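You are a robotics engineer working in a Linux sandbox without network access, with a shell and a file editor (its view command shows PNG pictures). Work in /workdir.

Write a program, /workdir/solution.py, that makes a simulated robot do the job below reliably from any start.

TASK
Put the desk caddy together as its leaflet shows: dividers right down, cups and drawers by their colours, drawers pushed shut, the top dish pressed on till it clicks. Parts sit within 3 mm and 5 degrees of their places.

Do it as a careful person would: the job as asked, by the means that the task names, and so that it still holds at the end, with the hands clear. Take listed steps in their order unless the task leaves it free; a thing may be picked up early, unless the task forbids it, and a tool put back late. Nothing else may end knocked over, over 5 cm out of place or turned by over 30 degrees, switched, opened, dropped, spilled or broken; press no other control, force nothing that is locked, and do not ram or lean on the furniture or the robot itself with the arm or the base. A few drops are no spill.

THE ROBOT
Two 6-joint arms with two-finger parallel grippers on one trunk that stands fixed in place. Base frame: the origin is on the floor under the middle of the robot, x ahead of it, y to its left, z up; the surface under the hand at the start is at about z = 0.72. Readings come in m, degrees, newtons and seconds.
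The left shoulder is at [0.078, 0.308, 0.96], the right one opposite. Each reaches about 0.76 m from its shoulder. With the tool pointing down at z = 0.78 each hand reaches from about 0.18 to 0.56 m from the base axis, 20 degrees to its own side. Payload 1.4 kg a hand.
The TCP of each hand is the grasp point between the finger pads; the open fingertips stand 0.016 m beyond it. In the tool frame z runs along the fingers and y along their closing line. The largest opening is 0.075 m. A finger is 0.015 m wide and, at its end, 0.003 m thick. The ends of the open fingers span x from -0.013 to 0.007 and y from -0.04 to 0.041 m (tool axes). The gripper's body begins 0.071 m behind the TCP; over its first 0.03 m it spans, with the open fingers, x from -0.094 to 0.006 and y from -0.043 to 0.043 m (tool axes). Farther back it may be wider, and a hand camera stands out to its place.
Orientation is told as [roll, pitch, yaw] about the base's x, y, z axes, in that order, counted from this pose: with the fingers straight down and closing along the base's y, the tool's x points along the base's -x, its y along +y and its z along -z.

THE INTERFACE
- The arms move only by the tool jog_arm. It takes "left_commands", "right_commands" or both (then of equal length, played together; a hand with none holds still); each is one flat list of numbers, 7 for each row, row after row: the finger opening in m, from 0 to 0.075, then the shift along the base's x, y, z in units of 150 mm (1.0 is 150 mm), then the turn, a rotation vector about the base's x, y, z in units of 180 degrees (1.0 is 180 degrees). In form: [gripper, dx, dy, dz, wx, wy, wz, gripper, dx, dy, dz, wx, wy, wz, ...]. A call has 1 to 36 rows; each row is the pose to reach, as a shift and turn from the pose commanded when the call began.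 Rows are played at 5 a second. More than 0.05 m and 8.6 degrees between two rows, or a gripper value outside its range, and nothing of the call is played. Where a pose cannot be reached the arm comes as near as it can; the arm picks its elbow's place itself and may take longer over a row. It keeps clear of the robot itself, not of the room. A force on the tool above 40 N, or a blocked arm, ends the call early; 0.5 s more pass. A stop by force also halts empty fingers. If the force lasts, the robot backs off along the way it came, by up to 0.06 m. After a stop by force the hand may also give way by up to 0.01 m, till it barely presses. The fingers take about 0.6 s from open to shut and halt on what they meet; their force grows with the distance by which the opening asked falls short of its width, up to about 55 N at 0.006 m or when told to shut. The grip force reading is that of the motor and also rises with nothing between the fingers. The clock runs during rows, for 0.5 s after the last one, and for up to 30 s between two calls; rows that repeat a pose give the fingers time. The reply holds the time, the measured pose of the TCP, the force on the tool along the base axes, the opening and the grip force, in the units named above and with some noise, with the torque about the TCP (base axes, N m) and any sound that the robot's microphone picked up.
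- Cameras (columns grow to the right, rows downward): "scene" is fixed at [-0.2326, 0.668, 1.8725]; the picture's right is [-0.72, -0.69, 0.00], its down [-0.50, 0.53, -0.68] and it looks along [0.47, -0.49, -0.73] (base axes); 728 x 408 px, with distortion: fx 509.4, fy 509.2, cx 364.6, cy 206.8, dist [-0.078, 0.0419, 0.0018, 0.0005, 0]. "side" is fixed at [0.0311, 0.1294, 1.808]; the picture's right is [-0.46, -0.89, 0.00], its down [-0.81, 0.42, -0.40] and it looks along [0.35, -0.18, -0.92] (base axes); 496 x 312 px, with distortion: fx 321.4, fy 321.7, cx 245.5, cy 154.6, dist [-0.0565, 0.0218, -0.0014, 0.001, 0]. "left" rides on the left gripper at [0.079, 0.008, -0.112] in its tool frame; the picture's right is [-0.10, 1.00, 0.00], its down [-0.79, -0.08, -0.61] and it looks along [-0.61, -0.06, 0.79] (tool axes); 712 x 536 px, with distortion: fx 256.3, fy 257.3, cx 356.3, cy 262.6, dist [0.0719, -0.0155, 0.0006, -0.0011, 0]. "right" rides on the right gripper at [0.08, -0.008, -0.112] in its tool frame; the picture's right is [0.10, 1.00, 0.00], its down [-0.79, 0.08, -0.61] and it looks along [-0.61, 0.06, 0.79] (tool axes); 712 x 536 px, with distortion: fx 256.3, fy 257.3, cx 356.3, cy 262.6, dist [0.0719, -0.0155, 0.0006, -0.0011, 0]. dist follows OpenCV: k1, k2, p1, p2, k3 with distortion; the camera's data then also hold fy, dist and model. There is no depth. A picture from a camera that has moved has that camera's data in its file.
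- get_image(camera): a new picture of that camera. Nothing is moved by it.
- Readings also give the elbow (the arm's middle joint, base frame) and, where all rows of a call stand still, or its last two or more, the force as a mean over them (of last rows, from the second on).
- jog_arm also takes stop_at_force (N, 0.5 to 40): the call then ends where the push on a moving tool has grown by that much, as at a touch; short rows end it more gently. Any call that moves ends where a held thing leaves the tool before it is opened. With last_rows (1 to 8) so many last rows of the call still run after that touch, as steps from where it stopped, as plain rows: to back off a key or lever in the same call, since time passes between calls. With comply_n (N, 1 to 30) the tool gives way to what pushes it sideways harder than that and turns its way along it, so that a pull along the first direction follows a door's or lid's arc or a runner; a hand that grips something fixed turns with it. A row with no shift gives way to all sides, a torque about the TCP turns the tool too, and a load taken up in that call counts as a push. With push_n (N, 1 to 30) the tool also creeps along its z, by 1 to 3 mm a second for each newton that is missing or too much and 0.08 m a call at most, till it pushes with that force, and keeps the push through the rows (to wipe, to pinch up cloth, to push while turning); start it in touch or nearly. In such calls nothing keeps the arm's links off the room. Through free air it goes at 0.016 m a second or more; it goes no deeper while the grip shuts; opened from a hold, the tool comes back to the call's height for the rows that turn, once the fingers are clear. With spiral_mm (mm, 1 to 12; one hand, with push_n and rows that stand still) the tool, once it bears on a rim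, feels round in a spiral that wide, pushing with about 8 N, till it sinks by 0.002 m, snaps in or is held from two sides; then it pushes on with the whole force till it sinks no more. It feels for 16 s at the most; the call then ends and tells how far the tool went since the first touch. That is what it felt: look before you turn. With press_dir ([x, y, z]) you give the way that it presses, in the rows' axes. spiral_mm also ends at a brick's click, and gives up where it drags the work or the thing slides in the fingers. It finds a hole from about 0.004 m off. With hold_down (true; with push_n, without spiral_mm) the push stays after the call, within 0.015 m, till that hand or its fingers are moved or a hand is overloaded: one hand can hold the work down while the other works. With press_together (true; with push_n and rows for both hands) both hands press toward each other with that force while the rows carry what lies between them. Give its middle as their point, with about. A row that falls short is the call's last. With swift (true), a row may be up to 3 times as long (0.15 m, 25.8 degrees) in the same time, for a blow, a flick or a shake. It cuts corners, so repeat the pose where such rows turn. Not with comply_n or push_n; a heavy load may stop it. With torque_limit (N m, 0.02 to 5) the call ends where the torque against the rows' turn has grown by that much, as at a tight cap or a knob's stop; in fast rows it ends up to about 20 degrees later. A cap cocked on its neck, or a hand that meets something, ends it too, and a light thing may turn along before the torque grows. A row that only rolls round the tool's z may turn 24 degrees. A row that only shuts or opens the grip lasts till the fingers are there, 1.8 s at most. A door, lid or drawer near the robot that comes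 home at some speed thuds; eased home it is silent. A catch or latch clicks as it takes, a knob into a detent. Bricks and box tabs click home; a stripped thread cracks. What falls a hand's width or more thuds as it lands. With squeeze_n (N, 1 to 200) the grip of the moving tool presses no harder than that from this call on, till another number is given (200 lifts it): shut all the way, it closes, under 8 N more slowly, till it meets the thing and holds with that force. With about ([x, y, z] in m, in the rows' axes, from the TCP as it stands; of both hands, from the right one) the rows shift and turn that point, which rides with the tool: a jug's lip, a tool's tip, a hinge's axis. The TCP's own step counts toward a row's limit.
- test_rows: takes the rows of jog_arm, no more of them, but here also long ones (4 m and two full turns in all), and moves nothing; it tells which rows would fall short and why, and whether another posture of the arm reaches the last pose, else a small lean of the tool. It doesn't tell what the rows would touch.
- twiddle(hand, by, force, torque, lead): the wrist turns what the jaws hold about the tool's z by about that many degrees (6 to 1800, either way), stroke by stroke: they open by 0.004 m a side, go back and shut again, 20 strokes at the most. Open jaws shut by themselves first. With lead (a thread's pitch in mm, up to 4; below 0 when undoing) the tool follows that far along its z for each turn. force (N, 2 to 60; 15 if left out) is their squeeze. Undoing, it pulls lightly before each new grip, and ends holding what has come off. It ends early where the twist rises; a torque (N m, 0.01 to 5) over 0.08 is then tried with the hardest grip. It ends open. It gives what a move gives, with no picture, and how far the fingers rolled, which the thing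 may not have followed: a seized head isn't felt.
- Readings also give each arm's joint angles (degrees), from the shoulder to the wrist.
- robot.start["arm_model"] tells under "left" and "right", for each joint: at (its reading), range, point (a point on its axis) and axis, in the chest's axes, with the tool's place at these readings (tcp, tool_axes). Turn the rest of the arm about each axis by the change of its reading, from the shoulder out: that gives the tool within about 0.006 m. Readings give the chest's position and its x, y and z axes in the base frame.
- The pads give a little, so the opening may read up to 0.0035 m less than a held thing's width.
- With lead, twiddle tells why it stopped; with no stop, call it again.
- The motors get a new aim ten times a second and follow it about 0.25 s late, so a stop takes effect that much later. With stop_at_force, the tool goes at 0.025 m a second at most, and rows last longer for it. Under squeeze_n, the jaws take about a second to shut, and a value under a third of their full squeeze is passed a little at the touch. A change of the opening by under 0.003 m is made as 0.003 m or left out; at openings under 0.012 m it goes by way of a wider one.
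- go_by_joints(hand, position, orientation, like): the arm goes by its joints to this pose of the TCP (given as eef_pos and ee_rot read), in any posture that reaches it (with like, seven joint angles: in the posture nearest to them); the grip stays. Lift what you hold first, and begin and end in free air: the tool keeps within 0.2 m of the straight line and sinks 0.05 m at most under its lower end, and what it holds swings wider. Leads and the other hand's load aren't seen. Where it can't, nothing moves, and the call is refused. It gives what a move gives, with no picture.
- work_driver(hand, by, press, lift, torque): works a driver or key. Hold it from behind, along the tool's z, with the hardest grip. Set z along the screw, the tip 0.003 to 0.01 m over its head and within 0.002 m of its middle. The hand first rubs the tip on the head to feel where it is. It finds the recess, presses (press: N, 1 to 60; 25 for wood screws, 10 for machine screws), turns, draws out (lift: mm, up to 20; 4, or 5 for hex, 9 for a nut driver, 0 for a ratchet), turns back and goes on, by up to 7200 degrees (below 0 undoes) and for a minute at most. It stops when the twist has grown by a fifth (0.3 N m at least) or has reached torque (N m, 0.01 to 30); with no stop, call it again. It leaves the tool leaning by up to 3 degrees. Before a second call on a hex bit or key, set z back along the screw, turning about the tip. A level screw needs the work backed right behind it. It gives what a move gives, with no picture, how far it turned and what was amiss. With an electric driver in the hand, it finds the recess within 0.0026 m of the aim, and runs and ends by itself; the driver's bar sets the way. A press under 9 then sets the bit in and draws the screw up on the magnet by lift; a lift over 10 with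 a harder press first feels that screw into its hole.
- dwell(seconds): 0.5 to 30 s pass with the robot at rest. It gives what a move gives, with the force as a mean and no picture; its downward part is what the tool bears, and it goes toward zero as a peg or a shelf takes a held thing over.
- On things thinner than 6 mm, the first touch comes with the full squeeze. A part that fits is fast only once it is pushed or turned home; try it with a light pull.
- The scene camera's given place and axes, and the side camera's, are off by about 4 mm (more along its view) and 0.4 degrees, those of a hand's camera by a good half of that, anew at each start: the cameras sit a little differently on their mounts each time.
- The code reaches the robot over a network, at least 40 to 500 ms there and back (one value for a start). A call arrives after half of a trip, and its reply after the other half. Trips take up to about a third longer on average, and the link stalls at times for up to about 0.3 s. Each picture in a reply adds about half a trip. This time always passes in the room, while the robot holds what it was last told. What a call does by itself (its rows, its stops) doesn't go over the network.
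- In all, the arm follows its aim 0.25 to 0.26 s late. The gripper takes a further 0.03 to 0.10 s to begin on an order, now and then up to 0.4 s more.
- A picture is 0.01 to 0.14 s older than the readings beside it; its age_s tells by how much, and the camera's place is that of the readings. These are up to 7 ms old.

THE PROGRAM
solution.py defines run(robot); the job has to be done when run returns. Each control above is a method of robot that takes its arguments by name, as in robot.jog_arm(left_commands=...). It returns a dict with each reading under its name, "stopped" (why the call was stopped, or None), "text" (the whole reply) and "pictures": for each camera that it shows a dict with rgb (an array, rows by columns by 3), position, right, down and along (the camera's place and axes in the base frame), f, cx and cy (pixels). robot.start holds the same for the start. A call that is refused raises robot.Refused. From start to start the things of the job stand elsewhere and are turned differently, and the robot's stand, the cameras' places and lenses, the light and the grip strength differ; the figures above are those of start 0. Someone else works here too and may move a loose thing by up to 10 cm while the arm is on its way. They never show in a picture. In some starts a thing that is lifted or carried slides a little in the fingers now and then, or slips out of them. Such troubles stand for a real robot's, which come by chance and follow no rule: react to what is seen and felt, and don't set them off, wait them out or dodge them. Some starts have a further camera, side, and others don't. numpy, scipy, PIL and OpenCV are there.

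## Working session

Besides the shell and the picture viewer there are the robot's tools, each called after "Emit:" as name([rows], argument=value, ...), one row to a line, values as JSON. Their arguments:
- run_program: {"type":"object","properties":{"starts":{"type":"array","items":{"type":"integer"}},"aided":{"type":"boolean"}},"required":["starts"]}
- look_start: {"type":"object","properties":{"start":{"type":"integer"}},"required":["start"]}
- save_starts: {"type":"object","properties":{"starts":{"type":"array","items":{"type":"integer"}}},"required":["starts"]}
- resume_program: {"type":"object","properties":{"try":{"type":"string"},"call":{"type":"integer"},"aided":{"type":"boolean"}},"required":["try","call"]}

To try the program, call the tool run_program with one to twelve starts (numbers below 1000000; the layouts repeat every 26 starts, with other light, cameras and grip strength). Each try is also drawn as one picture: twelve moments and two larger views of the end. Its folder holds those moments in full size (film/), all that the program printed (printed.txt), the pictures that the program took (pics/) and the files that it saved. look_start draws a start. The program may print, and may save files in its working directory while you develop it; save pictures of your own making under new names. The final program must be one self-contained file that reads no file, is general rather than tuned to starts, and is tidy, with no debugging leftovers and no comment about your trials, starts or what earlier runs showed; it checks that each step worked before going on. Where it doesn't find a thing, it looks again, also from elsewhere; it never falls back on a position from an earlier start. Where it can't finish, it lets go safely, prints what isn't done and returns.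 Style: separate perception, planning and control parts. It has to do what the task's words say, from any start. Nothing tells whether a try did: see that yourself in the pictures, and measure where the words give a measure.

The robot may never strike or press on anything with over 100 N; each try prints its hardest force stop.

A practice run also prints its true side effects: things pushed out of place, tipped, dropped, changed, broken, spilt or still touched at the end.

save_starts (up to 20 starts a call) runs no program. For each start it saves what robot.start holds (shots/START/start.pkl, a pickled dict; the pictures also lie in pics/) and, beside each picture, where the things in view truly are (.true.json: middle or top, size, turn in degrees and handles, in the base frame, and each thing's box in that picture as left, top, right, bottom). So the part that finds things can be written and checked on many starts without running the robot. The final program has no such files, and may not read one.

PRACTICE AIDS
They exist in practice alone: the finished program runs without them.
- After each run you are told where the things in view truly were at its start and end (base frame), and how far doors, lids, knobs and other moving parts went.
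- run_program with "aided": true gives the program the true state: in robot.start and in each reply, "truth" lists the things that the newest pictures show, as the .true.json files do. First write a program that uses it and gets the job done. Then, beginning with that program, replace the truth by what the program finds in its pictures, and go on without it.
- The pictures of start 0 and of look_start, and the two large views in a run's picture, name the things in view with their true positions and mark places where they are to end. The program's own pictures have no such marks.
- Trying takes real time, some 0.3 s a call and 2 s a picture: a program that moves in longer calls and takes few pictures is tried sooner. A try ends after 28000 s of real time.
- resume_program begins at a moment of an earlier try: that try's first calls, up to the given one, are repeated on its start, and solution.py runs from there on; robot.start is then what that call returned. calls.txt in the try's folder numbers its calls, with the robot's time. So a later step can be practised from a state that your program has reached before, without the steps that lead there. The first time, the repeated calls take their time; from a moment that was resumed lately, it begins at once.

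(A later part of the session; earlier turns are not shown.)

Emit:
run_program(starts=[38,39,40,41,42,43,44,45,46,47,48,49], aided=true)

```text
start 38: the program ran to its end; ended at 1051 s after 566 calls; force stops 0; side effects: none; picture: runs/025_start38/film.png
truly, at the start (base frame, m): caddy body middle [0.565, -0.049, 0.77], turned -91.0 degrees; low long divider middle [0.572, -0.318, 0.751], turned -90.0 degrees; tall long divider middle [0.622, -0.318, 0.759], turned -90.0 degrees; sloped cross divider middle [0.481, -0.282, 0.762], turned -90.0 degrees; sloped cross divider middle [0.48, -0.352, 0.762], turned -90.0 degrees; blue pen cup middle [0.371, -0.272, 0.773], turned -90.0 degrees; pink clip cup middle [0.37, -0.362, 0.761], turned -90.0 degrees; red caddy drawer middle [0.393, 0.279, 0.737], turned -90.0 degrees; yellow caddy drawer middle [0.393, 0.193, 0.737], turned -90.0 degrees; green caddy drawer middle [0.548, 0.28, 0.737], turned -90.0 degrees; caddy top dish middle [0.551, 0.194, 0.735], turned -90.0 degrees; caddy drawers tray middle [0.469, 0.236, 0.725], turned -90.0 degrees; caddy dividers tray middle [0.492, -0.317, 0.729], turned -90.0 degrees; loose stack of plastic gloves middle [0.584, -0.548, 0.723], its own corners [[0.527, -0.481, 0.722], [0.524, -0.614, 0.723], [0.664, -0.604, 0.723], [0.644, -0.473, 0.722]], 100% lying open
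truly, at the end (base frame, m): caddy body middle [0.514, -0.052, 0.77], turned -92.0 degrees; low long divider middle [0.493, -0.08, 0.751], turned -92.0 degrees; tall long divider middle [0.531, -0.081, 0.759], turned -92.0 degrees; sloped cross divider middle [0.513, -0.051, 0.762], turned -92.0 degrees; sloped cross divider middle [0.511, -0.111, 0.762], turned -92.0 degrees; blue pen cup middle [0.549, -0.082, 0.773], turned -92.0 degrees; pink clip cup middle [0.474, -0.08, 0.761], turned -92.0 degrees; red caddy drawer middle [0.51, 0.038, 0.737], turned -92.0 degrees; yellow caddy drawer middle [0.51, 0.038, 0.767], turned -92.0 degrees; green caddy drawer middle [0.51, 0.038, 0.797], turned -92.0 degrees; caddy top dish middle [0.517, 0.038, 0.825], turned -92.0 degrees; caddy drawers tray middle [0.469, 0.236, 0.725], turned -90.0 degrees; caddy dividers tray middle [0.483, -0.313, 0.729], turned -90.0 degrees; packet of large gloves middle [0.611, 0.442, 0.723], its own corners [[0.498, 0.349, 0.721], [0.613, 0.355, 0.72], [0.613, 0.53, 0.72], [0.499, 0.534, 0.726]], 75% lying open; loose stack of plastic gloves middle [0.584, -0.548, 0.723], its own corners [[0.527, -0.481, 0.722], [0.524, -0.614, 0.723], [0.664, -0.604, 0.723], [0.644, -0.473, 0.722]], 100% lying open
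truly, parts that move: upper organiser drawer slides from 0 (shut) to 145 (open) mm: 0 at the start, 0 to 0 on the way, 0 at the end; lower organiser drawer slides from 0 (shut) to 145 (open) mm: 0 at the start, 0 to 0 on the way, 0 at the end
Setback: the tall long divider was not seen in the body.
Not done: nothing

start 39: the program ran to its end; ended at 1163 s after 664 calls; force stops 0; side effects: none; picture: runs/025_start39/film.png
truly, at the start (base frame, m): caddy body middle [0.547, -0.019, 0.77], turned -88.0 degrees; low long divider middle [0.558, -0.296, 0.751], turned -76.0 degrees; tall long divider middle [0.607, -0.285, 0.759], turned -76.0 degrees; sloped cross divider middle [0.461, -0.284, 0.762], turned -76.0 degrees; sloped cross divider middle [0.477, -0.352, 0.762], turned -76.0 degrees; blue pen cup middle [0.351, -0.3, 0.773], turned -76.0 degrees; pink clip cup middle [0.372, -0.388, 0.761], turned -76.0 degrees; red caddy drawer middle [0.368, 0.265, 0.737], turned -89.0 degrees; yellow caddy drawer middle [0.37, 0.18, 0.737], turned -89.0 degrees; green caddy drawer middle [0.523, 0.269, 0.737], turned -89.0 degrees; caddy top dish middle [0.528, 0.183, 0.735], turned -89.0 degrees; caddy drawers tray middle [0.445, 0.224, 0.725], turned -89.0 degrees; caddy dividers tray middle [0.481, -0.315, 0.729], turned -76.0 degrees; packet of large gloves middle [0.611, 0.442, 0.723], its own corners [[0.498, 0.349, 0.721], [0.613, 0.355, 0.72], [0.613, 0.53, 0.72], [0.499, 0.534, 0.726]], 75% lying open; loose stack of plastic gloves middle [0.584, -0.548, 0.723], its own corners [[0.527, -0.481, 0.722], [0.524, -0.614, 0.723], [0.664, -0.604, 0.723], [0.644, -0.473, 0.722]], 100% lying open
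truly, at the end (base frame, m): caddy body middle [0.534, -0.036, 0.77], turned -91.0 degrees; low long divider middle [0.514, -0.064, 0.751], turned -91.0 degrees; tall long divider middle [0.552, -0.065, 0.759], turned -91.0 degrees; sloped cross divider middle [0.533, -0.035, 0.762], turned -91.0 degrees; sloped cross divider middle [0.532, -0.094, 0.762], turned -91.0 degrees; blue pen cup middle [0.57, -0.066, 0.773], turned -91.0 degrees; pink clip cup middle [0.494, -0.064, 0.761], turned -91.0 degrees; red caddy drawer middle [0.529, 0.055, 0.737], turned -91.0 degrees; yellow caddy drawer middle [0.529, 0.054, 0.767], turned -91.0 degrees; green caddy drawer middle [0.529, 0.054, 0.797], turned -91.0 degrees; caddy top dish middle [0.525, 0.181, 0.735], turned -89.0 degrees; caddy drawers tray middle [0.445, 0.224, 0.725], turned -89.0 degrees; caddy dividers tray middle [0.478, -0.316, 0.729], turned -77.0 degrees; packet of large gloves middle [0.611, 0.442, 0.723], its own corners [[0.498, 0.349, 0.721], [0.613, 0.355, 0.72], [0.613, 0.53, 0.72], [0.499, 0.534, 0.726]], 75% lying open; loose stack of plastic gloves middle [0.584, -0.548, 0.723], its own corners [[0.527, -0.481, 0.722], [0.524, -0.614, 0.723], [0.664, -0.604, 0.723], [0.644, -0.473, 0.722]], 100% lying open
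truly, parts that move: upper organiser drawer slides from 0 (shut) to 145 (open) mm: 0 at the start, 0 to 0 on the way, 0 at the end; lower organiser drawer slides from 0 (shut) to 145 (open) mm: 0 at the start, 0 to 0 on the way, 0 at the end
Setback: the top dish is not right home.
Setback: the top dish is not right home.
Setback: the left arm cannot reach a pose.
Setback: the left arm cannot reach a pose.
Setback: the left arm cannot reach a pose.
Setback: the left arm cannot reach a pose.
Not done: top dish

start 40: the program ran to its end; ended at 1138 s after 733 calls; force stops 0; side effects: none; picture: runs/025_start40/film.png
truly, at the start (base frame, m): caddy body middle [0.502, -0.023, 0.77], turned -97.0 degrees; low long divider middle [0.549, -0.318, 0.751], turned -103.0 degrees; tall long divider middle [0.598, -0.329, 0.759], turned -103.0 degrees; sloped cross divider middle [0.467, -0.264, 0.762], turned -103.0 degrees; sloped cross divider middle [0.451, -0.332, 0.762], turned -103.0 degrees; blue pen cup middle [0.362, -0.23, 0.773], turned -103.0 degrees; pink clip cup middle [0.342, -0.317, 0.761], turned -103.0 degrees; red caddy drawer middle [0.414, 0.274, 0.737], turned -93.0 degrees; yellow caddy drawer middle [0.409, 0.189, 0.737], turned -93.0 degrees; green caddy drawer middle [0.569, 0.266, 0.737], turned -93.0 degrees; caddy top dish middle [0.567, 0.18, 0.735], turned -93.0 degrees; caddy dividers tray middle [0.471, -0.3, 0.729], turned -103.0 degrees; caddy drawers tray middle [0.488, 0.228, 0.725], turned -93.0 degrees
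truly, at the end (base frame, m): caddy body middle [0.519, -0.027, 0.77], turned -90.0 degrees; low long divider middle [0.499, -0.056, 0.751], turned -90.0 degrees; tall long divider middle [0.537, -0.056, 0.759], turned -90.0 degrees; sloped cross divider middle [0.518, -0.026, 0.762], turned -90.0 degrees; sloped cross divider middle [0.518, -0.086, 0.762], turned -90.0 degrees; blue pen cup middle [0.556, -0.055, 0.773], turned -90.0 degrees; pink clip cup middle [0.479, -0.056, 0.761], turned -90.0 degrees; red caddy drawer middle [0.512, 0.063, 0.737], turned -90.0 degrees; yellow caddy drawer middle [0.512, 0.063, 0.767], turned -90.0 degrees; green caddy drawer middle [0.512, 0.064, 0.797], turned -90.0 degrees; caddy top dish middle [0.565, 0.18, 0.735], turned -93.0 degrees; caddy dividers tray middle [0.471, -0.3, 0.729], turned -103.0 degrees; caddy drawers tray middle [0.488, 0.228, 0.725], turned -93.0 degrees; packet of large gloves middle [0.611, 0.442, 0.723], its own corners [[0.498, 0.349, 0.721], [0.613, 0.355, 0.72], [0.613, 0.53, 0.72], [0.499, 0.534, 0.726]], 75% lying open; loose stack of plastic gloves middle [0.584, -0.548, 0.723], its own corners [[0.527, -0.481, 0.722], [0.524, -0.614, 0.723], [0.664, -0.604, 0.723], [0.644, -0.473, 0.722]], 100% lying open
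truly, parts that move: upper organiser drawer slides from 0 (shut) to 145 (open) mm: 0 at the start, 0 to 0 on the way, 0 at the end; lower organiser drawer slides from 0 (shut) to 145 (open) mm: 0 at the start, 0 to 0 on the way, 0 at the end
Setback: the top dish is not right home.
Setback: the top dish is not right home.
Setback: the top dish is not right home.
Setback: the top dish is not right home.
Setback: the left arm cannot reach a pose.
Setback: the left arm cannot reach a pose.
Not done: top dish

start 41: the program ran to its end; ended at 1068 s after 676 calls; force stops 0; side effects: none; picture: runs/025_start41/film.png
truly, at the start (base frame, m): caddy body middle [0.504, -0.049, 0.77], turned -98.0 degrees; low long divider middle [0.566, -0.317, 0.751], turned -95.0 degrees; tall long divider middle [0.616, -0.321, 0.759], turned -95.0 degrees; sloped cross divider middle [0.477, -0.274, 0.762], turned -95.0 degrees; sloped cross divider middle [0.471, -0.344, 0.762], turned -95.0 degrees; blue pen cup middle [0.368, -0.255, 0.773], turned -95.0 degrees; pink clip cup middle [0.361, -0.345, 0.761], turned -95.0 degrees; red caddy drawer middle [0.434, 0.281, 0.737], turned -93.0 degrees; yellow caddy drawer middle [0.429, 0.195, 0.737], turned -93.0 degrees; green caddy drawer middle [0.589, 0.273, 0.737], turned -93.0 degrees; caddy top dish middle [0.587, 0.187, 0.735], turned -93.0 degrees; caddy drawers tray middle [0.508, 0.235, 0.725], turned -93.0 degrees; packet of large gloves middle [0.611, 0.442, 0.723], its own corners [[0.498, 0.349, 0.721], [0.613, 0.355, 0.72], [0.613, 0.53, 0.72], [0.499, 0.534, 0.726]], 75% lying open; caddy dividers tray middle [0.486, -0.31, 0.729], turned -95.0 degrees; loose stack of plastic gloves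 middle [0.584, -0.548, 0.723], its own corners [[0.527, -0.481, 0.722], [0.524, -0.614, 0.723], [0.664, -0.604, 0.723], [0.644, -0.473, 0.722]], 100% lying open
truly, at the end (base frame, m): caddy body middle [0.505, -0.049, 0.77], turned -98.0 degrees; low long divider middle [0.482, -0.075, 0.751], turned -98.0 degrees; tall long divider middle [0.519, -0.08, 0.759], turned -98.0 degrees; sloped cross divider middle [0.504, -0.048, 0.762], turned -97.0 degrees; sloped cross divider middle [0.496, -0.106, 0.762], turned -98.0 degrees; blue pen cup middle [0.539, -0.083, 0.773], turned -98.0 degrees; pink clip cup middle [0.462, -0.072, 0.761], turned -98.0 degrees; red caddy drawer middle [0.51, 0.041, 0.737], turned -98.0 degrees; yellow caddy drawer middle [0.51, 0.041, 0.767], turned -98.0 degrees; green caddy drawer middle [0.51, 0.041, 0.797], turned -98.0 degrees; caddy top dish middle [0.517, 0.04, 0.825], turned -99.0 degrees; caddy dividers tray middle [0.482, -0.31, 0.729], turned -95.0 degrees; caddy drawers tray middle [0.508, 0.235, 0.725], turned -93.0 degrees; packet of large gloves middle [0.611, 0.442, 0.723], its own corners [[0.498, 0.349, 0.721], [0.613, 0.355, 0.72], [0.613, 0.53, 0.72], [0.499, 0.534, 0.726]], 75% lying open; loose stack of plastic gloves middle [0.584, -0.548, 0.723], its own corners [[0.527, -0.481, 0.722], [0.524, -0.614, 0.723], [0.664, -0.604, 0.723], [0.644, -0.473, 0.722]], 100% lying open
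truly, parts that move: upper organiser drawer slides from 0 (shut) to 145 (open) mm: 0 at the start, 0 to 0 on the way, 0 at the end; lower organiser drawer slides from 0 (shut) to 145 (open) mm: 0 at the start, 0 to 0 on the way, 0 at the end
Setback: the low long divider was not seen in the body.
Setback: the left arm stopped: stopped in row 4 (left hand): the held thing left the tool; the commanded pose is now the measured one.
Setback: the green drawer is not where it was.
Setback: the top dish is not right home.
Not done: nothing

start 42: the program ran to its end; ended at 998 s after 586 calls; force stops 0; side effects: none; picture: runs/025_start42/film.png
truly, at the start (base frame, m): caddy body middle [0.537, -0.017, 0.77], turned -94.0 degrees; low long divider middle [0.561, -0.311, 0.751], turned -90.0 degrees; tall long divider middle [0.611, -0.311, 0.759], turned -90.0 degrees; sloped cross divider middle [0.469, -0.276, 0.762], turned -90.0 degrees; sloped cross divider middle [0.469, -0.346, 0.762], turned -90.0 degrees; blue pen cup middle [0.359, -0.266, 0.773], turned -90.0 degrees; pink clip cup middle [0.359, -0.356, 0.761], turned -90.0 degrees; red caddy drawer middle [0.431, 0.281, 0.737], turned -94.0 degrees; yellow caddy drawer middle [0.426, 0.195, 0.737], turned -94.0 degrees; green caddy drawer middle [0.586, 0.271, 0.737], turned -94.0 degrees; caddy top dish middle [0.584, 0.185, 0.735], turned -94.0 degrees; caddy drawers tray middle [0.505, 0.233, 0.725], turned -94.0 degrees; packet of large gloves middle [0.611, 0.442, 0.723], its own corners [[0.498, 0.349, 0.721], [0.613, 0.355, 0.72], [0.613, 0.53, 0.72], [0.499, 0.534, 0.726]], 75% lying open; caddy dividers tray middle [0.481, -0.311, 0.729], turned -90.0 degrees
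truly, at the end (base frame, m): caddy body middle [0.525, -0.025, 0.77], turned -90.0 degrees; low long divider middle [0.506, -0.054, 0.751], turned -90.0 degrees; tall long divider middle [0.544, -0.054, 0.759], turned -90.0 degrees; sloped cross divider middle [0.525, -0.024, 0.762], turned -90.0 degrees; sloped cross divider middle [0.525, -0.083, 0.762], turned -90.0 degrees; blue pen cup middle [0.563, -0.054, 0.773], turned -91.0 degrees; pink clip cup middle [0.485, -0.055, 0.761], turned -90.0 degrees; red caddy drawer middle [0.517, 0.065, 0.737], turned -90.0 degrees; yellow caddy drawer middle [0.517, 0.065, 0.767], turned -90.0 degrees; green caddy drawer middle [0.517, 0.065, 0.797], turned -90.0 degrees; caddy top dish middle [0.525, 0.065, 0.825], turned -90.0 degrees; caddy dividers tray middle [0.478, -0.311, 0.729], turned -90.0 degrees; caddy drawers tray middle [0.505, 0.233, 0.725], turned -94.0 degrees; packet of large gloves middle [0.611, 0.442, 0.723], its own corners [[0.498, 0.349, 0.721], [0.613, 0.355, 0.72], [0.613, 0.53, 0.72], [0.499, 0.534, 0.726]], 75% lying open; loose stack of plastic gloves middle [0.584, -0.548, 0.723], its own corners [[0.527, -0.481, 0.722], [0.524, -0.614, 0.723], [0.664, -0.604, 0.723], [0.644, -0.473, 0.722]], 100% lying open
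truly, parts that move: upper organiser drawer slides from 0 (shut) to 145 (open) mm: 0 at the start, 0 to 0 on the way, 0 at the end; lower organiser drawer slides from 0 (shut) to 145 (open) mm: 0 at the start, 0 to 0 on the way, 0 at the end
Setback: the fingers met something near the tall long divider.
Setback: the top dish is not right home.
Not done: nothing

start 43: the program ran to its end; ended at 855 s after 529 calls; force stops 0; side effects: none; picture: runs/025_start43/film.png
truly, at the start (base frame, m): caddy body middle [0.547, -0.031, 0.77], turned -88.0 degrees; low long divider middle [0.531, -0.283, 0.751], turned -81.0 degrees; tall long divider middle [0.581, -0.275, 0.759], turned -81.0 degrees; sloped cross divider middle [0.435, -0.263, 0.762], turned -81.0 degrees; sloped cross divider middle [0.446, -0.333, 0.762], turned -81.0 degrees; blue pen cup middle [0.325, -0.271, 0.773], turned -81.0 degrees; pink clip cup middle [0.339, -0.36, 0.761], turned -81.0 degrees; red caddy drawer middle [0.471, 0.268, 0.737], turned -88.0 degrees; yellow caddy drawer middle [0.474, 0.182, 0.737], turned -88.0 degrees; green caddy drawer middle [0.626, 0.275, 0.737], turned -88.0 degrees; caddy top dish middle [0.632, 0.189, 0.735], turned -88.0 degrees; caddy dividers tray middle [0.452, -0.296, 0.729], turned -81.0 degrees; packet of large gloves middle [0.611, 0.442, 0.723], its own corners [[0.498, 0.349, 0.721], [0.613, 0.355, 0.72], [0.613, 0.53, 0.72], [0.499, 0.534, 0.726]], 75% lying open; caddy drawers tray middle [0.548, 0.228, 0.725], turned -88.0 degrees; loose stack of plastic gloves middle [0.584, -0.548, 0.723], its own corners [[0.527, -0.481, 0.722], [0.524, -0.614, 0.723], [0.664, -0.604, 0.723], [0.644, -0.473, 0.722]],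 100% lying open
truly, at the end (base frame, m): caddy body middle [0.52, -0.03, 0.77], turned -91.0 degrees; low long divider middle [0.5, -0.058, 0.751], turned -91.0 degrees; tall long divider middle [0.538, -0.058, 0.759], turned -91.0 degrees; sloped cross divider middle [0.519, -0.029, 0.762], turned -91.0 degrees; sloped cross divider middle [0.518, -0.087, 0.762], turned -91.0 degrees; blue pen cup middle [0.556, -0.059, 0.773], turned -91.0 degrees; pink clip cup middle [0.48, -0.058, 0.761], turned -90.0 degrees; red caddy drawer middle [0.515, 0.06, 0.737], turned -91.0 degrees; yellow caddy drawer middle [0.515, 0.06, 0.767], turned -91.0 degrees; green caddy drawer middle [0.515, 0.06, 0.797], turned -91.0 degrees; caddy top dish middle [0.522, 0.06, 0.825], turned -91.0 degrees; caddy dividers tray middle [0.452, -0.297, 0.729], turned -81.0 degrees; caddy drawers tray middle [0.548, 0.228, 0.725], turned -88.0 degrees; packet of large gloves middle [0.611, 0.442, 0.723], its own corners [[0.498, 0.349, 0.721], [0.613, 0.355, 0.72], [0.613, 0.53, 0.72], [0.499, 0.534, 0.726]], 75% lying open; loose stack of plastic gloves middle [0.584, -0.548, 0.723], its own corners [[0.527, -0.481, 0.722], [0.524, -0.614, 0.723], [0.664, -0.604, 0.723], [0.644, -0.473, 0.722]], 100% lying open; desk caddy leaflet middle [0.76, -0.258, 0.853], turned -94.0 degrees
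truly, parts that move: upper organiser drawer slides from 0 (shut) to 145 (open) mm: 0 at the start, 0 to 0 on the way, 0 at the end; lower organiser drawer slides from 0 (shut) to 145 (open) mm: 0 at the start, 0 to 0 on the way, 0 at the end
Not done: nothing

start 44: the program ran to its end; ended at 869 s after 493 calls; force stops 0; side effects: none; picture: runs/025_start44/film.png
truly, at the start (base frame, m): caddy body middle [0.547, -0.015, 0.77], turned -98.0 degrees; low long divider middle [0.582, -0.303, 0.751], turned -100.0 degrees; tall long divider middle [0.631, -0.311, 0.759], turned -100.0 degrees; sloped cross divider middle [0.497, -0.253, 0.762], turned -100.0 degrees; sloped cross divider middle [0.485, -0.322, 0.762], turned -100.0 degrees; blue pen cup middle [0.391, -0.224, 0.773], turned -100.0 degrees; pink clip cup middle [0.375, -0.313, 0.761], turned -100.0 degrees; red caddy drawer middle [0.391, 0.278, 0.737], turned -92.0 degrees; yellow caddy drawer middle [0.388, 0.192, 0.737], turned -92.0 degrees; green caddy drawer middle [0.546, 0.274, 0.737], turned -92.0 degrees; caddy top dish middle [0.546, 0.188, 0.735], turned -92.0 degrees; caddy drawers tray middle [0.465, 0.233, 0.725], turned -92.0 degrees; caddy dividers tray middle [0.503, -0.289, 0.729], turned -100.0 degrees
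truly, at the end (base frame, m): caddy body middle [0.526, -0.022, 0.77], turned -89.0 degrees; low long divider middle [0.508, -0.051, 0.751], turned -89.0 degrees; tall long divider middle [0.545, -0.05, 0.759], turned -89.0 degrees; sloped cross divider middle [0.526, -0.021, 0.762], turned -89.0 degrees; sloped cross divider middle [0.527, -0.08, 0.762], turned -89.0 degrees; blue pen cup middle [0.564, -0.049, 0.773], turned -89.0 degrees; pink clip cup middle [0.489, -0.052, 0.761], turned -89.0 degrees; red caddy drawer middle [0.517, 0.068, 0.737], turned -89.0 degrees; yellow caddy drawer middle [0.517, 0.068, 0.767], turned -89.0 degrees; green caddy drawer middle [0.517, 0.068, 0.797], turned -89.0 degrees; caddy top dish middle [0.524, 0.068, 0.825], turned -89.0 degrees; caddy drawers tray middle [0.465, 0.233, 0.725], turned -92.0 degrees; caddy dividers tray middle [0.499, -0.29, 0.729], turned -100.0 degrees; packet of large gloves middle [0.611, 0.442, 0.723], its own corners [[0.498, 0.349, 0.721], [0.613, 0.355, 0.72], [0.613, 0.53, 0.72], [0.499, 0.534, 0.726]], 75% lying open; loose stack of plastic gloves middle [0.584, -0.548, 0.723], its own corners [[0.527, -0.481, 0.722], [0.524, -0.614, 0.723], [0.664, -0.604, 0.723], [0.644, -0.473, 0.722]], 100% lying open
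truly, parts that move: upper organiser drawer slides from 0 (shut) to 145 (open) mm: 0 at the start, 0 to 0 on the way, 0 at the end; lower organiser drawer slides from 0 (shut) to 145 (open) mm: 0 at the start, 0 to 0 on the way, 0 at the end
Not done: nothing

start 45: the program ran to its end; ended at 908 s after 559 calls; force stops 0; side effects: none; picture: runs/025_start45/film.png
truly, at the start (base frame, m): caddy body middle [0.504, -0.027, 0.77], turned -91.0 degrees; low long divider middle [0.525, -0.274, 0.751], turned -87.0 degrees; tall long divider middle [0.575, -0.271, 0.759], turned -87.0 degrees; sloped cross divider middle [0.431, -0.243, 0.762], turned -87.0 degrees; sloped cross divider middle [0.435, -0.313, 0.762], turned -87.0 degrees; blue pen cup middle [0.321, -0.239, 0.773], turned -87.0 degrees; pink clip cup middle [0.326, -0.329, 0.761], turned -87.0 degrees; red caddy drawer middle [0.396, 0.264, 0.737], turned -89.0 degrees; yellow caddy drawer middle [0.398, 0.178, 0.737], turned -89.0 degrees; green caddy drawer middle [0.551, 0.267, 0.737], turned -89.0 degrees; caddy top dish middle [0.556, 0.181, 0.735], turned -89.0 degrees; caddy dividers tray middle [0.445, -0.278, 0.729], turned -87.0 degrees; caddy drawers tray middle [0.473, 0.223, 0.725], turned -89.0 degrees
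truly, at the end (base frame, m): caddy body middle [0.518, -0.036, 0.77], turned -90.0 degrees; low long divider middle [0.498, -0.064, 0.751], turned -90.0 degrees; tall long divider middle [0.536, -0.065, 0.759], turned -90.0 degrees; sloped cross divider middle [0.518, -0.035, 0.762], turned -90.0 degrees; sloped cross divider middle [0.517, -0.094, 0.762], turned -90.0 degrees; blue pen cup middle [0.556, -0.065, 0.773], turned -90.0 degrees; pink clip cup middle [0.479, -0.065, 0.761], turned -89.0 degrees; red caddy drawer middle [0.511, 0.054, 0.737], turned -90.0 degrees; yellow caddy drawer middle [0.511, 0.054, 0.767], turned -90.0 degrees; green caddy drawer middle [0.511, 0.054, 0.797], turned -90.0 degrees; caddy top dish middle [0.518, 0.054, 0.825], turned -91.0 degrees; caddy dividers tray middle [0.446, -0.278, 0.729], turned -87.0 degrees; caddy drawers tray middle [0.473, 0.223, 0.725], turned -89.0 degrees; packet of large gloves middle [0.611, 0.442, 0.723], its own corners [[0.498, 0.349, 0.721], [0.613, 0.355, 0.72], [0.613, 0.53, 0.72], [0.499, 0.534, 0.726]], 75% lying open; loose stack of plastic gloves middle [0.584, -0.548, 0.723], its own corners [[0.527, -0.481, 0.722], [0.524, -0.614, 0.723], [0.664, -0.604, 0.723], [0.644, -0.473, 0.722]], 100% lying open
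truly, parts that move: upper organiser drawer slides from 0 (shut) to 145 (open) mm: 0 at the start, 0 to 0 on the way, 0 at the end; lower organiser drawer slides from 0 (shut) to 145 (open) mm: 0 at the start, 0 to 0 on the way, 0 at the end
Setback: the left arm stopped: stopped in row 5 (left hand): the held thing left the tool; the commanded pose is now the measured one.
Not done: nothing

start 46: the program ran to its end; ended at 827 s after 550 calls; force stops 0; side effects: none; picture: runs/025_start46/film.png
truly, at the start (base frame, m): caddy body middle [0.558, -0.034, 0.77], turned -88.0 degrees; low long divider middle [0.584, -0.325, 0.751], turned -103.0 degrees; tall long divider middle [0.633, -0.337, 0.759], turned -103.0 degrees; sloped cross divider middle [0.503, -0.27, 0.762], turned -103.0 degrees; sloped cross divider middle [0.486, -0.338, 0.762], turned -103.0 degrees; blue pen cup middle [0.398, -0.234, 0.773], turned -103.0 degrees; pink clip cup middle [0.377, -0.322, 0.761], turned -103.0 degrees; red caddy drawer middle [0.392, 0.255, 0.737], turned -90.0 degrees; yellow caddy drawer middle [0.392, 0.169, 0.737], turned -90.0 degrees; green caddy drawer middle [0.547, 0.255, 0.737], turned -90.0 degrees; caddy top dish middle [0.55, 0.169, 0.735], turned -90.0 degrees; caddy drawers tray middle [0.468, 0.212, 0.725], turned -90.0 degrees; caddy dividers tray middle [0.506, -0.306, 0.729], turned -103.0 degrees; loose stack of plastic gloves middle [0.584, -0.548, 0.723], its own corners [[0.527, -0.481, 0.722], [0.524, -0.614, 0.723], [0.664, -0.604, 0.723], [0.644, -0.473, 0.722]], 100% lying open
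truly, at the end (base frame, m): caddy body middle [0.522, -0.041, 0.77], turned -89.0 degrees; low long divider middle [0.504, -0.069, 0.751], turned -89.0 degrees; tall long divider middle [0.542, -0.068, 0.759], turned -89.0 degrees; sloped cross divider middle [0.522, -0.039, 0.762], turned -89.0 degrees; sloped cross divider middle [0.523, -0.098, 0.762], turned -89.0 degrees; blue pen cup middle [0.56, -0.067, 0.773], turned -89.0 degrees; pink clip cup middle [0.483, -0.069, 0.761], turned -89.0 degrees; red caddy drawer middle [0.514, 0.05, 0.737], turned -89.0 degrees; yellow caddy drawer middle [0.514, 0.05, 0.767], turned -89.0 degrees; green caddy drawer middle [0.514, 0.049, 0.797], turned -89.0 degrees; caddy top dish middle [0.521, 0.049, 0.825], turned -89.0 degrees; caddy dividers tray middle [0.505, -0.307, 0.729], turned -104.0 degrees; caddy drawers tray middle [0.468, 0.212, 0.725], turned -90.0 degrees; packet of large gloves middle [0.611, 0.442, 0.723], its own corners [[0.498, 0.349, 0.721], [0.613, 0.355, 0.72], [0.613, 0.53, 0.72], [0.499, 0.534, 0.726]], 75% lying open; loose stack of plastic gloves middle [0.584, -0.548, 0.723], its own corners [[0.527, -0.481, 0.722], [0.524, -0.614, 0.723], [0.664, -0.604, 0.723], [0.644, -0.473, 0.722]], 100% lying open
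truly, parts that move: upper organiser drawer slides from 0 (shut) to 145 (open) mm: 0 at the start, 0 to 0 on the way, 0 at the end; lower organiser drawer slides from 0 (shut) to 145 (open) mm: 0 at the start, 0 to 0 on the way, 0 at the end
Not done: nothing

start 47: the program ran to its end; ended at 524 s after 268 calls; force stops 0; side effects: none; picture: runs/025_start47/film.png
truly, at the start (base frame, m): caddy body middle [0.541, -0.032, 0.77], turned -99.0 degrees; low long divider middle [0.536, -0.297, 0.751], turned -95.0 degrees; tall long divider middle [0.586, -0.302, 0.759], turned -95.0 degrees; sloped cross divider middle [0.447, -0.255, 0.762], turned -95.0 degrees; sloped cross divider middle [0.441, -0.325, 0.762], turned -95.0 degrees; blue pen cup middle [0.339, -0.236, 0.773], turned -95.0 degrees; pink clip cup middle [0.331, -0.325, 0.761], turned -95.0 degrees; red caddy drawer middle [0.408, 0.269, 0.737], turned -93.0 degrees; yellow caddy drawer middle [0.404, 0.183, 0.737], turned -93.0 degrees; green caddy drawer middle [0.563, 0.261, 0.737], turned -93.0 degrees; caddy top dish middle [0.562, 0.175, 0.735], turned -93.0 degrees; caddy dividers tray middle [0.456, -0.291, 0.729], turned -95.0 degrees; caddy drawers tray middle [0.482, 0.222, 0.725], turned -93.0 degrees
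truly, at the end (base frame, m): caddy body middle [0.535, -0.035, 0.77], turned -89.0 degrees; low long divider middle [0.517, -0.064, 0.751], turned -89.0 degrees; tall long divider middle [0.555, -0.064, 0.759], turned -89.0 degrees; sloped cross divider middle [0.536, -0.035, 0.762], turned -89.0 degrees; sloped cross divider middle [0.536, -0.094, 0.762], turned -89.0 degrees; blue pen cup middle [0.337, -0.237, 0.773], turned -95.0 degrees; pink clip cup middle [0.331, -0.326, 0.761], turned -95.0 degrees; red caddy drawer middle [0.408, 0.269, 0.737], turned -93.0 degrees; yellow caddy drawer middle [0.404, 0.183, 0.737], turned -93.0 degrees; green caddy drawer middle [0.563, 0.261, 0.737], turned -93.0 degrees; caddy top dish middle [0.562, 0.175, 0.735], turned -93.0 degrees; caddy dividers tray middle [0.457, -0.291, 0.729], turned -95.0 degrees; caddy drawers tray middle [0.482, 0.222, 0.725], turned -93.0 degrees; packet of large gloves middle [0.611, 0.442, 0.723], its own corners [[0.498, 0.349, 0.721], [0.613, 0.355, 0.72], [0.613, 0.53, 0.72], [0.499, 0.534, 0.726]], 75% lying open; loose stack of plastic gloves middle [0.584, -0.548, 0.723], its own corners [[0.527, -0.481, 0.722], [0.524, -0.614, 0.723], [0.664, -0.604, 0.723], [0.644, -0.473, 0.722]], 100% lying open
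truly, parts that move: upper organiser drawer slides from 0 (shut) to 145 (open) mm: 0 at the start, 0 to 0 on the way, 0 at the end; lower organiser drawer slides from 0 (shut) to 145 (open) mm: 0 at the start, 0 to 0 on the way, 0 at the end
Setback: the right arm cannot reach a pose.
Setback: the right arm cannot reach a pose.
Setback: the right arm cannot reach a pose.
Setback: the right arm cannot reach a pose.
Setback: the right arm cannot reach a pose.
Setback: the right arm cannot reach a pose.
Not done: blue cup, pink cup, red drawer, yellow drawer, green drawer, top dish

start 48: the program ran to its end; ended at 959 s after 554 calls; force stops 0; side effects: none; picture: runs/025_start48/film.png
truly, at the start (base frame, m): caddy body middle [0.521, -0.014, 0.77], turned -108.0 degrees; low long divider middle [0.546, -0.285, 0.751], turned -81.0 degrees; tall long divider middle [0.595, -0.277, 0.759], turned -81.0 degrees; sloped cross divider middle [0.449, -0.265, 0.762], turned -81.0 degrees; sloped cross divider middle [0.46, -0.334, 0.762], turned -81.0 degrees; blue pen cup middle [0.339, -0.272, 0.773], turned -81.0 degrees; pink clip cup middle [0.353, -0.361, 0.761], turned -81.0 degrees; red caddy drawer middle [0.364, 0.284, 0.737], turned -92.0 degrees; yellow caddy drawer middle [0.361, 0.198, 0.737], turned -92.0 degrees; green caddy drawer middle [0.519, 0.28, 0.737], turned -92.0 degrees; caddy top dish middle [0.519, 0.194, 0.735], turned -92.0 degrees; caddy drawers tray middle [0.438, 0.239, 0.725], turned -92.0 degrees; packet of large gloves middle [0.611, 0.442, 0.723], its own corners [[0.498, 0.349, 0.721], [0.613, 0.355, 0.72], [0.613, 0.53, 0.72], [0.499, 0.534, 0.726]], 75% lying open; caddy dividers tray middle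 [0.467, -0.297, 0.729], turned -81.0 degrees; loose stack of plastic gloves middle [0.584, -0.548, 0.723], its own corners [[0.527, -0.481, 0.722], [0.524, -0.614, 0.723], [0.664, -0.604, 0.723], [0.644, -0.473, 0.722]], 100% lying open
truly, at the end (base frame, m): caddy body middle [0.52, -0.024, 0.77], turned -93.0 degrees; low long divider middle [0.5, -0.052, 0.751], turned -93.0 degrees; tall long divider middle [0.538, -0.054, 0.759], turned -93.0 degrees; sloped cross divider middle [0.521, -0.024, 0.762], turned -93.0 degrees; sloped cross divider middle [0.517, -0.083, 0.762], turned -92.0 degrees; blue pen cup middle [0.557, -0.055, 0.773], turned -94.0 degrees; pink clip cup middle [0.48, -0.051, 0.761], turned -93.0 degrees; red caddy drawer middle [0.517, 0.066, 0.737], turned -93.0 degrees; yellow caddy drawer middle [0.517, 0.066, 0.767], turned -93.0 degrees; green caddy drawer middle [0.517, 0.066, 0.797], turned -93.0 degrees; caddy top dish middle [0.525, 0.065, 0.825], turned -93.0 degrees; caddy drawers tray middle [0.438, 0.239, 0.725], turned -92.0 degrees; caddy dividers tray middle [0.466, -0.298, 0.729], turned -81.0 degrees; packet of large gloves middle [0.611, 0.442, 0.723], its own corners [[0.498, 0.349, 0.721], [0.613, 0.355, 0.72], [0.613, 0.53, 0.72], [0.499, 0.534, 0.726]], 75% lying open; loose stack of plastic gloves middle [0.584, -0.548, 0.723], its own corners [[0.527, -0.481, 0.722], [0.524, -0.614, 0.723], [0.664, -0.604, 0.723], [0.644, -0.473, 0.722]], 100% lying open
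truly, parts that move: upper organiser drawer slides from 0 (shut) to 145 (open) mm: 0 at the start, 0 to 0 on the way, 0 at the end; lower organiser drawer slides from 0 (shut) to 145 (open) mm: 0 at the start, 0 to 0 on the way, 0 at the end
Setback: the yellow drawer is not where it was.
Not done: nothing

start 49: the program ran to its end; ended at 971 s after 615 calls; force stops 0; side effects: none; picture: runs/025_start49/film.png
truly, at the start (base frame, m): caddy body middle [0.557, -0.021, 0.77], turned -114.0 degrees; low long divider middle [0.593, -0.292, 0.751], turned -86.0 degrees; tall long divider middle [0.642, -0.288, 0.759], turned -86.0 degrees; sloped cross divider middle [0.498, -0.264, 0.762], turned -86.0 degrees; sloped cross divider middle [0.503, -0.333, 0.762], turned -86.0 degrees; blue pen cup middle [0.388, -0.262, 0.773], turned -86.0 degrees; pink clip cup middle [0.394, -0.351, 0.761], turned -86.0 degrees; red caddy drawer middle [0.394, 0.284, 0.737], turned -91.0 degrees; yellow caddy drawer middle [0.392, 0.198, 0.737], turned -91.0 degrees; green caddy drawer middle [0.549, 0.282, 0.737], turned -91.0 degrees; caddy top dish middle [0.55, 0.196, 0.735], turned -91.0 degrees; caddy dividers tray middle [0.513, -0.298, 0.729], turned -86.0 degrees; caddy drawers tray middle [0.469, 0.24, 0.725], turned -91.0 degrees
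truly, at the end (base frame, m): caddy body middle [0.523, -0.042, 0.77], turned -93.0 degrees; low long divider middle [0.503, -0.07, 0.751], turned -93.0 degrees; tall long divider middle [0.541, -0.072, 0.759], turned -93.0 degrees; sloped cross divider middle [0.523, -0.042, 0.762], turned -94.0 degrees; sloped cross divider middle [0.52, -0.101, 0.762], turned -93.0 degrees; blue pen cup middle [0.561, -0.074, 0.773], turned -92.0 degrees; pink clip cup middle [0.483, -0.069, 0.761], turned -92.0 degrees; red caddy drawer middle [0.52, 0.048, 0.737], turned -93.0 degrees; yellow caddy drawer middle [0.52, 0.048, 0.767], turned -93.0 degrees; green caddy drawer middle [0.52, 0.048, 0.797], turned -93.0 degrees; caddy top dish middle [0.528, 0.047, 0.825], turned -94.0 degrees; caddy drawers tray middle [0.469, 0.24, 0.725], turned -91.0 degrees; caddy dividers tray middle [0.495, -0.294, 0.729], turned -85.0 degrees; packet of large gloves middle [0.611, 0.442, 0.723], its own corners [[0.498, 0.349, 0.721], [0.613, 0.355, 0.72], [0.613, 0.53, 0.72], [0.499, 0.534, 0.726]], 75% lying open; loose stack of plastic gloves middle [0.584, -0.548, 0.723], its own corners [[0.527, -0.481, 0.722], [0.524, -0.614, 0.723], [0.664, -0.604, 0.723], [0.644, -0.473, 0.722]], 100% lying open
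truly, parts that move: upper organiser drawer slides from 0 (shut) to 145 (open) mm: 0 at the start, 0 to 0 on the way, 0 at the end; lower organiser drawer slides from 0 (shut) to 145 (open) mm: 0 at the start, 0 to 0 on the way, 0 at the end
Setback: the top dish is not right home.
Setback: the top dish is not right home.
Not done: nothing
```

```bash
cd /workdir; cat dev/lg.sh; cat dev/hooks.py; cat dev/rp.py; ls runs/025_start39
```

```text
#!/bin/bash
# lg.sh RUN FROM TO [pattern]: compact log between calls
f=$(ls -d /workdir/runs/$1* | head -1)/dev.txt
sed -E 's/^([ 0-9.]+)(\[[0-9]+ [0-9]+s\])/\2 (\1)/' $f | awk -v a=${2:-0} -v b=${3:-99999} '{ if (match($0,/^\[[0-9]+/)) n=substr($0,2,RLENGTH-1)+0; if (n>=a && n<=b) print }' | sed -E 's/ [0-9]+s\]/]/; s/ +/ /g; s/\[ /[/g; s/ \]/]/g; s/-0\. /0 /g; s/\. / /g; s/\.\]/]/g; s/ tilt 0$//' | grep -E "${4:-.}" | cut -c1-${W:-220}


# ---------------------------------------------------------------- development hooks
import pickle, time, traceback, copy
np.set_printoptions(precision=1, suppress=True, linewidth=220)
DEV = dict(truth={}, calls=0, t=0, log=open('dev.txt', 'w'), looks=[], moves=[], job=None)
TN = {'caddy body': 'body', 'caddy dividers tray': 'dividers tray', 'caddy drawers tray': 'drawers tray', 'blue pen cup': 'blue cup', 'pink clip cup': 'pink cup', 'red caddy drawer': 'red drawer', 'yellow caddy drawer': 'yellow drawer', 'green caddy drawer': 'green drawer', 'caddy top dish': 'top dish'}
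class DevRobot:
    def __init__(s, r): s.r = r; s.start = r.start; s.Refused = r.Refused
    def __getattr__(s, n):
        def call(**k):
            DEV['calls'] += 1; rep = getattr(s.r, n)(**k); DEV['t'] = rep.get('t', DEV['t'])
            if rep.get('truth'):
                got = {}
                for t in rep['truth']: got.setdefault(TN.get(t['name'], t['name']), []).append(t)
                DEV['truth'].update(got)
            if n == 'get_image': rep['pictures'][k['camera']]['call'] = DEV['calls']; DEV['pic_' + k['camera']] = {a: b for a, b in rep['pictures'][k['camera']].items() if a != 'rgb'}
            return rep
        return call
def dev_say(*a):
    print(f"[{DEV['calls']} {DEV['t']:.0f}s]", *[f'{v:.1f}' if isinstance(v, float) else v for v in a], file=DEV['log'], flush=True)
def dev_pose(M): return np.r_[M[:3, 3], Rotation.from_matrix(M[:3, :3]).as_euler('xyz', degrees=True)]
def dev_reply(arm, r, rows):
    DEV['moves'].append(dict(call=DEV['calls'], side=arm.side, rows=np.array(rows), q=arm.joints, t=r['t'], f=r[arm.side + '_ft_force'], opening=arm.opening, offsets=arm.offsets))
    ex = [l for l in r['text'].split('\n') if l.strip() and not l.startswith(('left_', 'right_', 'chest', 't:', 'left joints', 'right joints', 'truth'))]
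    if ex or r['stopped']: dev_say('   REPLY', r['stopped'], [e[:200] for e in ex if e != r['stopped']], r[arm.side + '_ft_force'], arm.opening, dev_pose(arm.pose)[:3])
def dev_settle(arm, pose, probe, k):
    DEV['log'].write(f"{'' if k else '    settle'} {norm(apply(arm.pose, probe) - apply(pose, probe), axis=1).max():.1f}")
def dev_truth(job, part):
    b = DEV['truth'].get('body'); ts = DEV['truth'].get('sloped cross divider' if 'cross' in part.name else part.name)
    if not b or not ts: return ''
    B = at(*np.array(b[0]['centre'][:2]) * 1e3, DESK, yaw=b[0]['yaw']); S = inv(B @ job.kit.seats[part.name])
    d, t = min(((apply(S, np.array(t['centre']) * 1e3) - part.shape.middle, t) for t in ts), key=lambda p: norm(p[0]))
    return f"true {d} yaw {t['yaw'] - b[0]['yaw']:.0f} tilt {t.get('tilt')}"
def dev_state():
    job = DEV['job']; k = job.kit; things = [k.body, k.dividers_tray, k.drawers_tray] + k.parts
    return dict(things={t.name: (getattr(t.parent, 'name', None) or getattr(t.parent, 'side', None), t.local) for t in things},
                arms={s: {f: copy.copy(getattr(a, f)) for f in ('joints', 'offsets', 'mount', 'told_mount', 'local', 'opening', 'aim', 'asked_opening')} for s, a in job.arms.items()}, known=[t.name for t in job.scene.known])
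def dev_name(n): return getattr(n, 'name', None) or n.side
def dev_before(views, stages, doubts):
    DEV['before'] = dict(state=dev_state(), stages=[([t.name for t in g], [v.owner.side for v in vs]) for g, vs in stages], doubts={dev_name(n): d for n, d in doubts.items()})
def dev_fit(kind, views, fit, part=None):
    job = DEV['job']; DEV['looks'].append(dict(kind=kind, call=DEV['calls'], pics={v.owner.side: DEV['pic_' + v.owner.side] for v in views}, after=dev_state(), before=DEV.pop('before', None), truth=dict(DEV['truth']), support={t.name: s for t, s in fit.support.items()}))
    msg = ' '.join(f'{t.name[:7]}={s:.2f}/{fit.amount[t]:.0f}' for t, s in fit.support.items() if kind == 'sight' and t.parent is None or kind != 'sight' and (t is part or t.parent is None))
    if part is not None:
        was = DEV['looks'][-1]['before']['state']['things']; mv = dev_pose(inv(was[part.name][1]) @ part.local); mb = dev_pose(inv(was['body'][1]) @ job.body.local)[[0, 1, 5]]; msg += f" moved {mv}" * int(abs(mv).max() > .8) + f" body {mb}" * int(abs(mb).max() > .8)
        if part.parent and part.parent not in job.trays.values(): msg += f' | {dev_pose(inv(job.seat(part)) @ part.pose)} {dev_truth(job, part)}'
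    dev_say(' ', kind, msg)
def run(robot):
    t0 = time.process_time()
    try:
        DEV['job'] = job = Assembler(DevRobot(robot)); job.assemble()
    except Exception:
        dev_say('CRASH', traceback.format_exc()); print('CRASH', traceback.format_exc()[-600:])
    dev_say('END cpu', time.process_time() - t0); pickle.dump(DEV['looks'], open('looks.pkl', 'wb')); pickle.dump(DEV['moves'], open('moves.pkl', 'wb'))
"""replay of looks"""
exec(open('/workdir/dev/off.py').read())
import json,os,copy
from PIL import Image
def dev_pose(M): return np.r_[M[:3, 3], Rotation.from_matrix(M[:3, :3]).as_euler('xyz', degrees=True)]
def dev_say(*a): pass
def dev_fit(*a,**k): pass
def dev_before(*a,**k): pass
def dev_reply(*a,**k): pass
class Run:
    def __init__(s,name):
        s.dir=sorted(glob.glob(f'/workdir/runs/{name}*'))[0]; s.looks=pickle.load(open(s.dir+'/looks.pkl','rb'))
        s.files=[f for f in sorted(glob.glob(s.dir+'/pics/*.json'),key=lambda f:int(os.path.basename(f).split('_')[0])) if not os.path.basename(f).startswith('000') and 'true' not in f]
        s.pos=np.array([np.r_[j['position'],j['along'],j['age_s']] for j in (json.load(open(f)) for f in s.files)])
        s.kit=Kit(); s.things={t.name:t for t in [s.kit.body,s.kit.dividers_tray,s.kit.drawers_tray]+s.kit.parts}
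        class R: pass
        r=R(); r.start={'pictures':{}}
        for h in('left','right'):
            r.start.update({h+'_eef_pos':[.3,.3 if h=='left' else -.3,1],h+'_ee_rot':[0,0,0],h+'_opening':.075}); r.start['pictures'][h]=json.load(open(s.dir+f'/pics/000_{h}.json'))
        s.arms={h:Arm(r,h) for h in('right','left')}; s.scene=Scene(s.kit,list(s.arms.values()))
    def at(s,call):
        return next(l for l in s.looks if l['call']>=call)
    def restore(s,st):
        for n,(p,l) in st['things'].items():
            s.things[n].parent=s.things.get(p) or s.arms.get(p); s.things[n].local=l.copy()
        for h,d in st['arms'].items():
            a=s.arms[h]
            for k,v in d.items(): setattr(a,k,copy.copy(v))
            for f,side in zip(a.fingers,(-1,1)): f.local=at(y=side*a.opening/2)
        s.scene.known=[s.things[n] for n in st['known']]
    def rgb(s,p):
        i=norm(s.pos-np.r_[p['position'],p['along'],p['age_s']],axis=1).argmin(); return np.array(Image.open(s.files[i][:-5]+'.png').convert('RGB'))
    def views(s,l,when='after'):
        s.restore(l['after'] if when=='after' else l['before']['state']); out=[]
        for h,p in l['pics'].items():
            p=dict(p,rgb=s.rgb(p)); v=View(p,s.arms[h],s.scene.known+[t for a in s.arms.values() for t in(*a.fingers,a.palm)]); v.rgb=p['rgb']; out.append(v)
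        return out
    def node(s,n): return s.things.get(n) or s.arms[n]
    def refit(s,l,**k):
        vs=s.views(l,'before'); b=l['before']
        return vs,fit_edges([([s.things[n] for n in g],[v for v in vs if v.owner.side in hs]) for g,hs in b['stages']],{s.node(n):d for n,d in b['doubts'].items()},**k)
    def show(s,vs,names,focus=None,sc=3,size=(640,520),raw=False):
        out=[]
        for v in vs:
            im=draw(v,v.rgb,[] if raw else [s.things[n] for n in names],sc); t=s.things[focus or names[-1]]
            c=(v.size-1-v.project(apply(t.pose,t.shape.middle)))*sc; x=int(np.clip(c[0]-size[0]/2,0,im.shape[1]-size[0])); y=int(np.clip(c[1]-size[1]/2,0,im.shape[0]-size[1]))
            out.append(im[y:y+size[1],x:x+size[0]])
        return out
calls.txt
dev.txt
film
film.png
looks.pkl
moves.pkl
pics
printed.txt
solution.py
```

```bash
cd /workdir; grep -n "grasp" runs/025_start39/dev.txt | cut -c1-150; grep -n "grasp" runs/025_start47/dev.txt | cut -c1-150
```

```text
29:[60 137s] grasp low long divider lean 0 tilt 18.0 ease 14.1
52:[110 227s] grasp tall long divider lean 8 tilt 25.0 ease 11.2
75:[164 315s] grasp left cross divider lean 0 tilt 18.0 ease 64.3
93:[196 371s] grasp right cross divider lean 0 tilt 18.0 ease 66.9
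111:[230 429s] grasp blue cup lean 0 tilt 30.0 ease 27.0
131:[267 491s] grasp pink cup lean 0 tilt 14.0 ease 51.3
149:[299 552s] grasp red drawer lean 0 tilt 22.0 ease 2.9
178:[361 646s] grasp yellow drawer lean 0 tilt 22.0 ease 4.2
207:[422 740s] grasp green drawer lean 0 tilt 30.0 ease 53.9
236:[485 845s] grasp top dish lean 0 tilt 16.0 ease 64.4
258:[536 940s] grasp top dish lean 0 tilt 16.0 ease 25.0
282:[595 1040s] grasp top dish lean 0 tilt 16.0 ease 13.8
29:[62 149s] grasp low long divider lean 0 tilt 18.0 ease 29.4
46:[93 206s] grasp tall long divider lean 0 tilt 32.0 ease 22.2
66:[134 279s] grasp left cross divider lean 0 tilt 18.0 ease 59.3
84:[164 336s] grasp right cross divider lean 0 tilt 18.0 ease 55.7
102:[194 391s] grasp blue cup lean 0 tilt 24.0 ease 8.1
```

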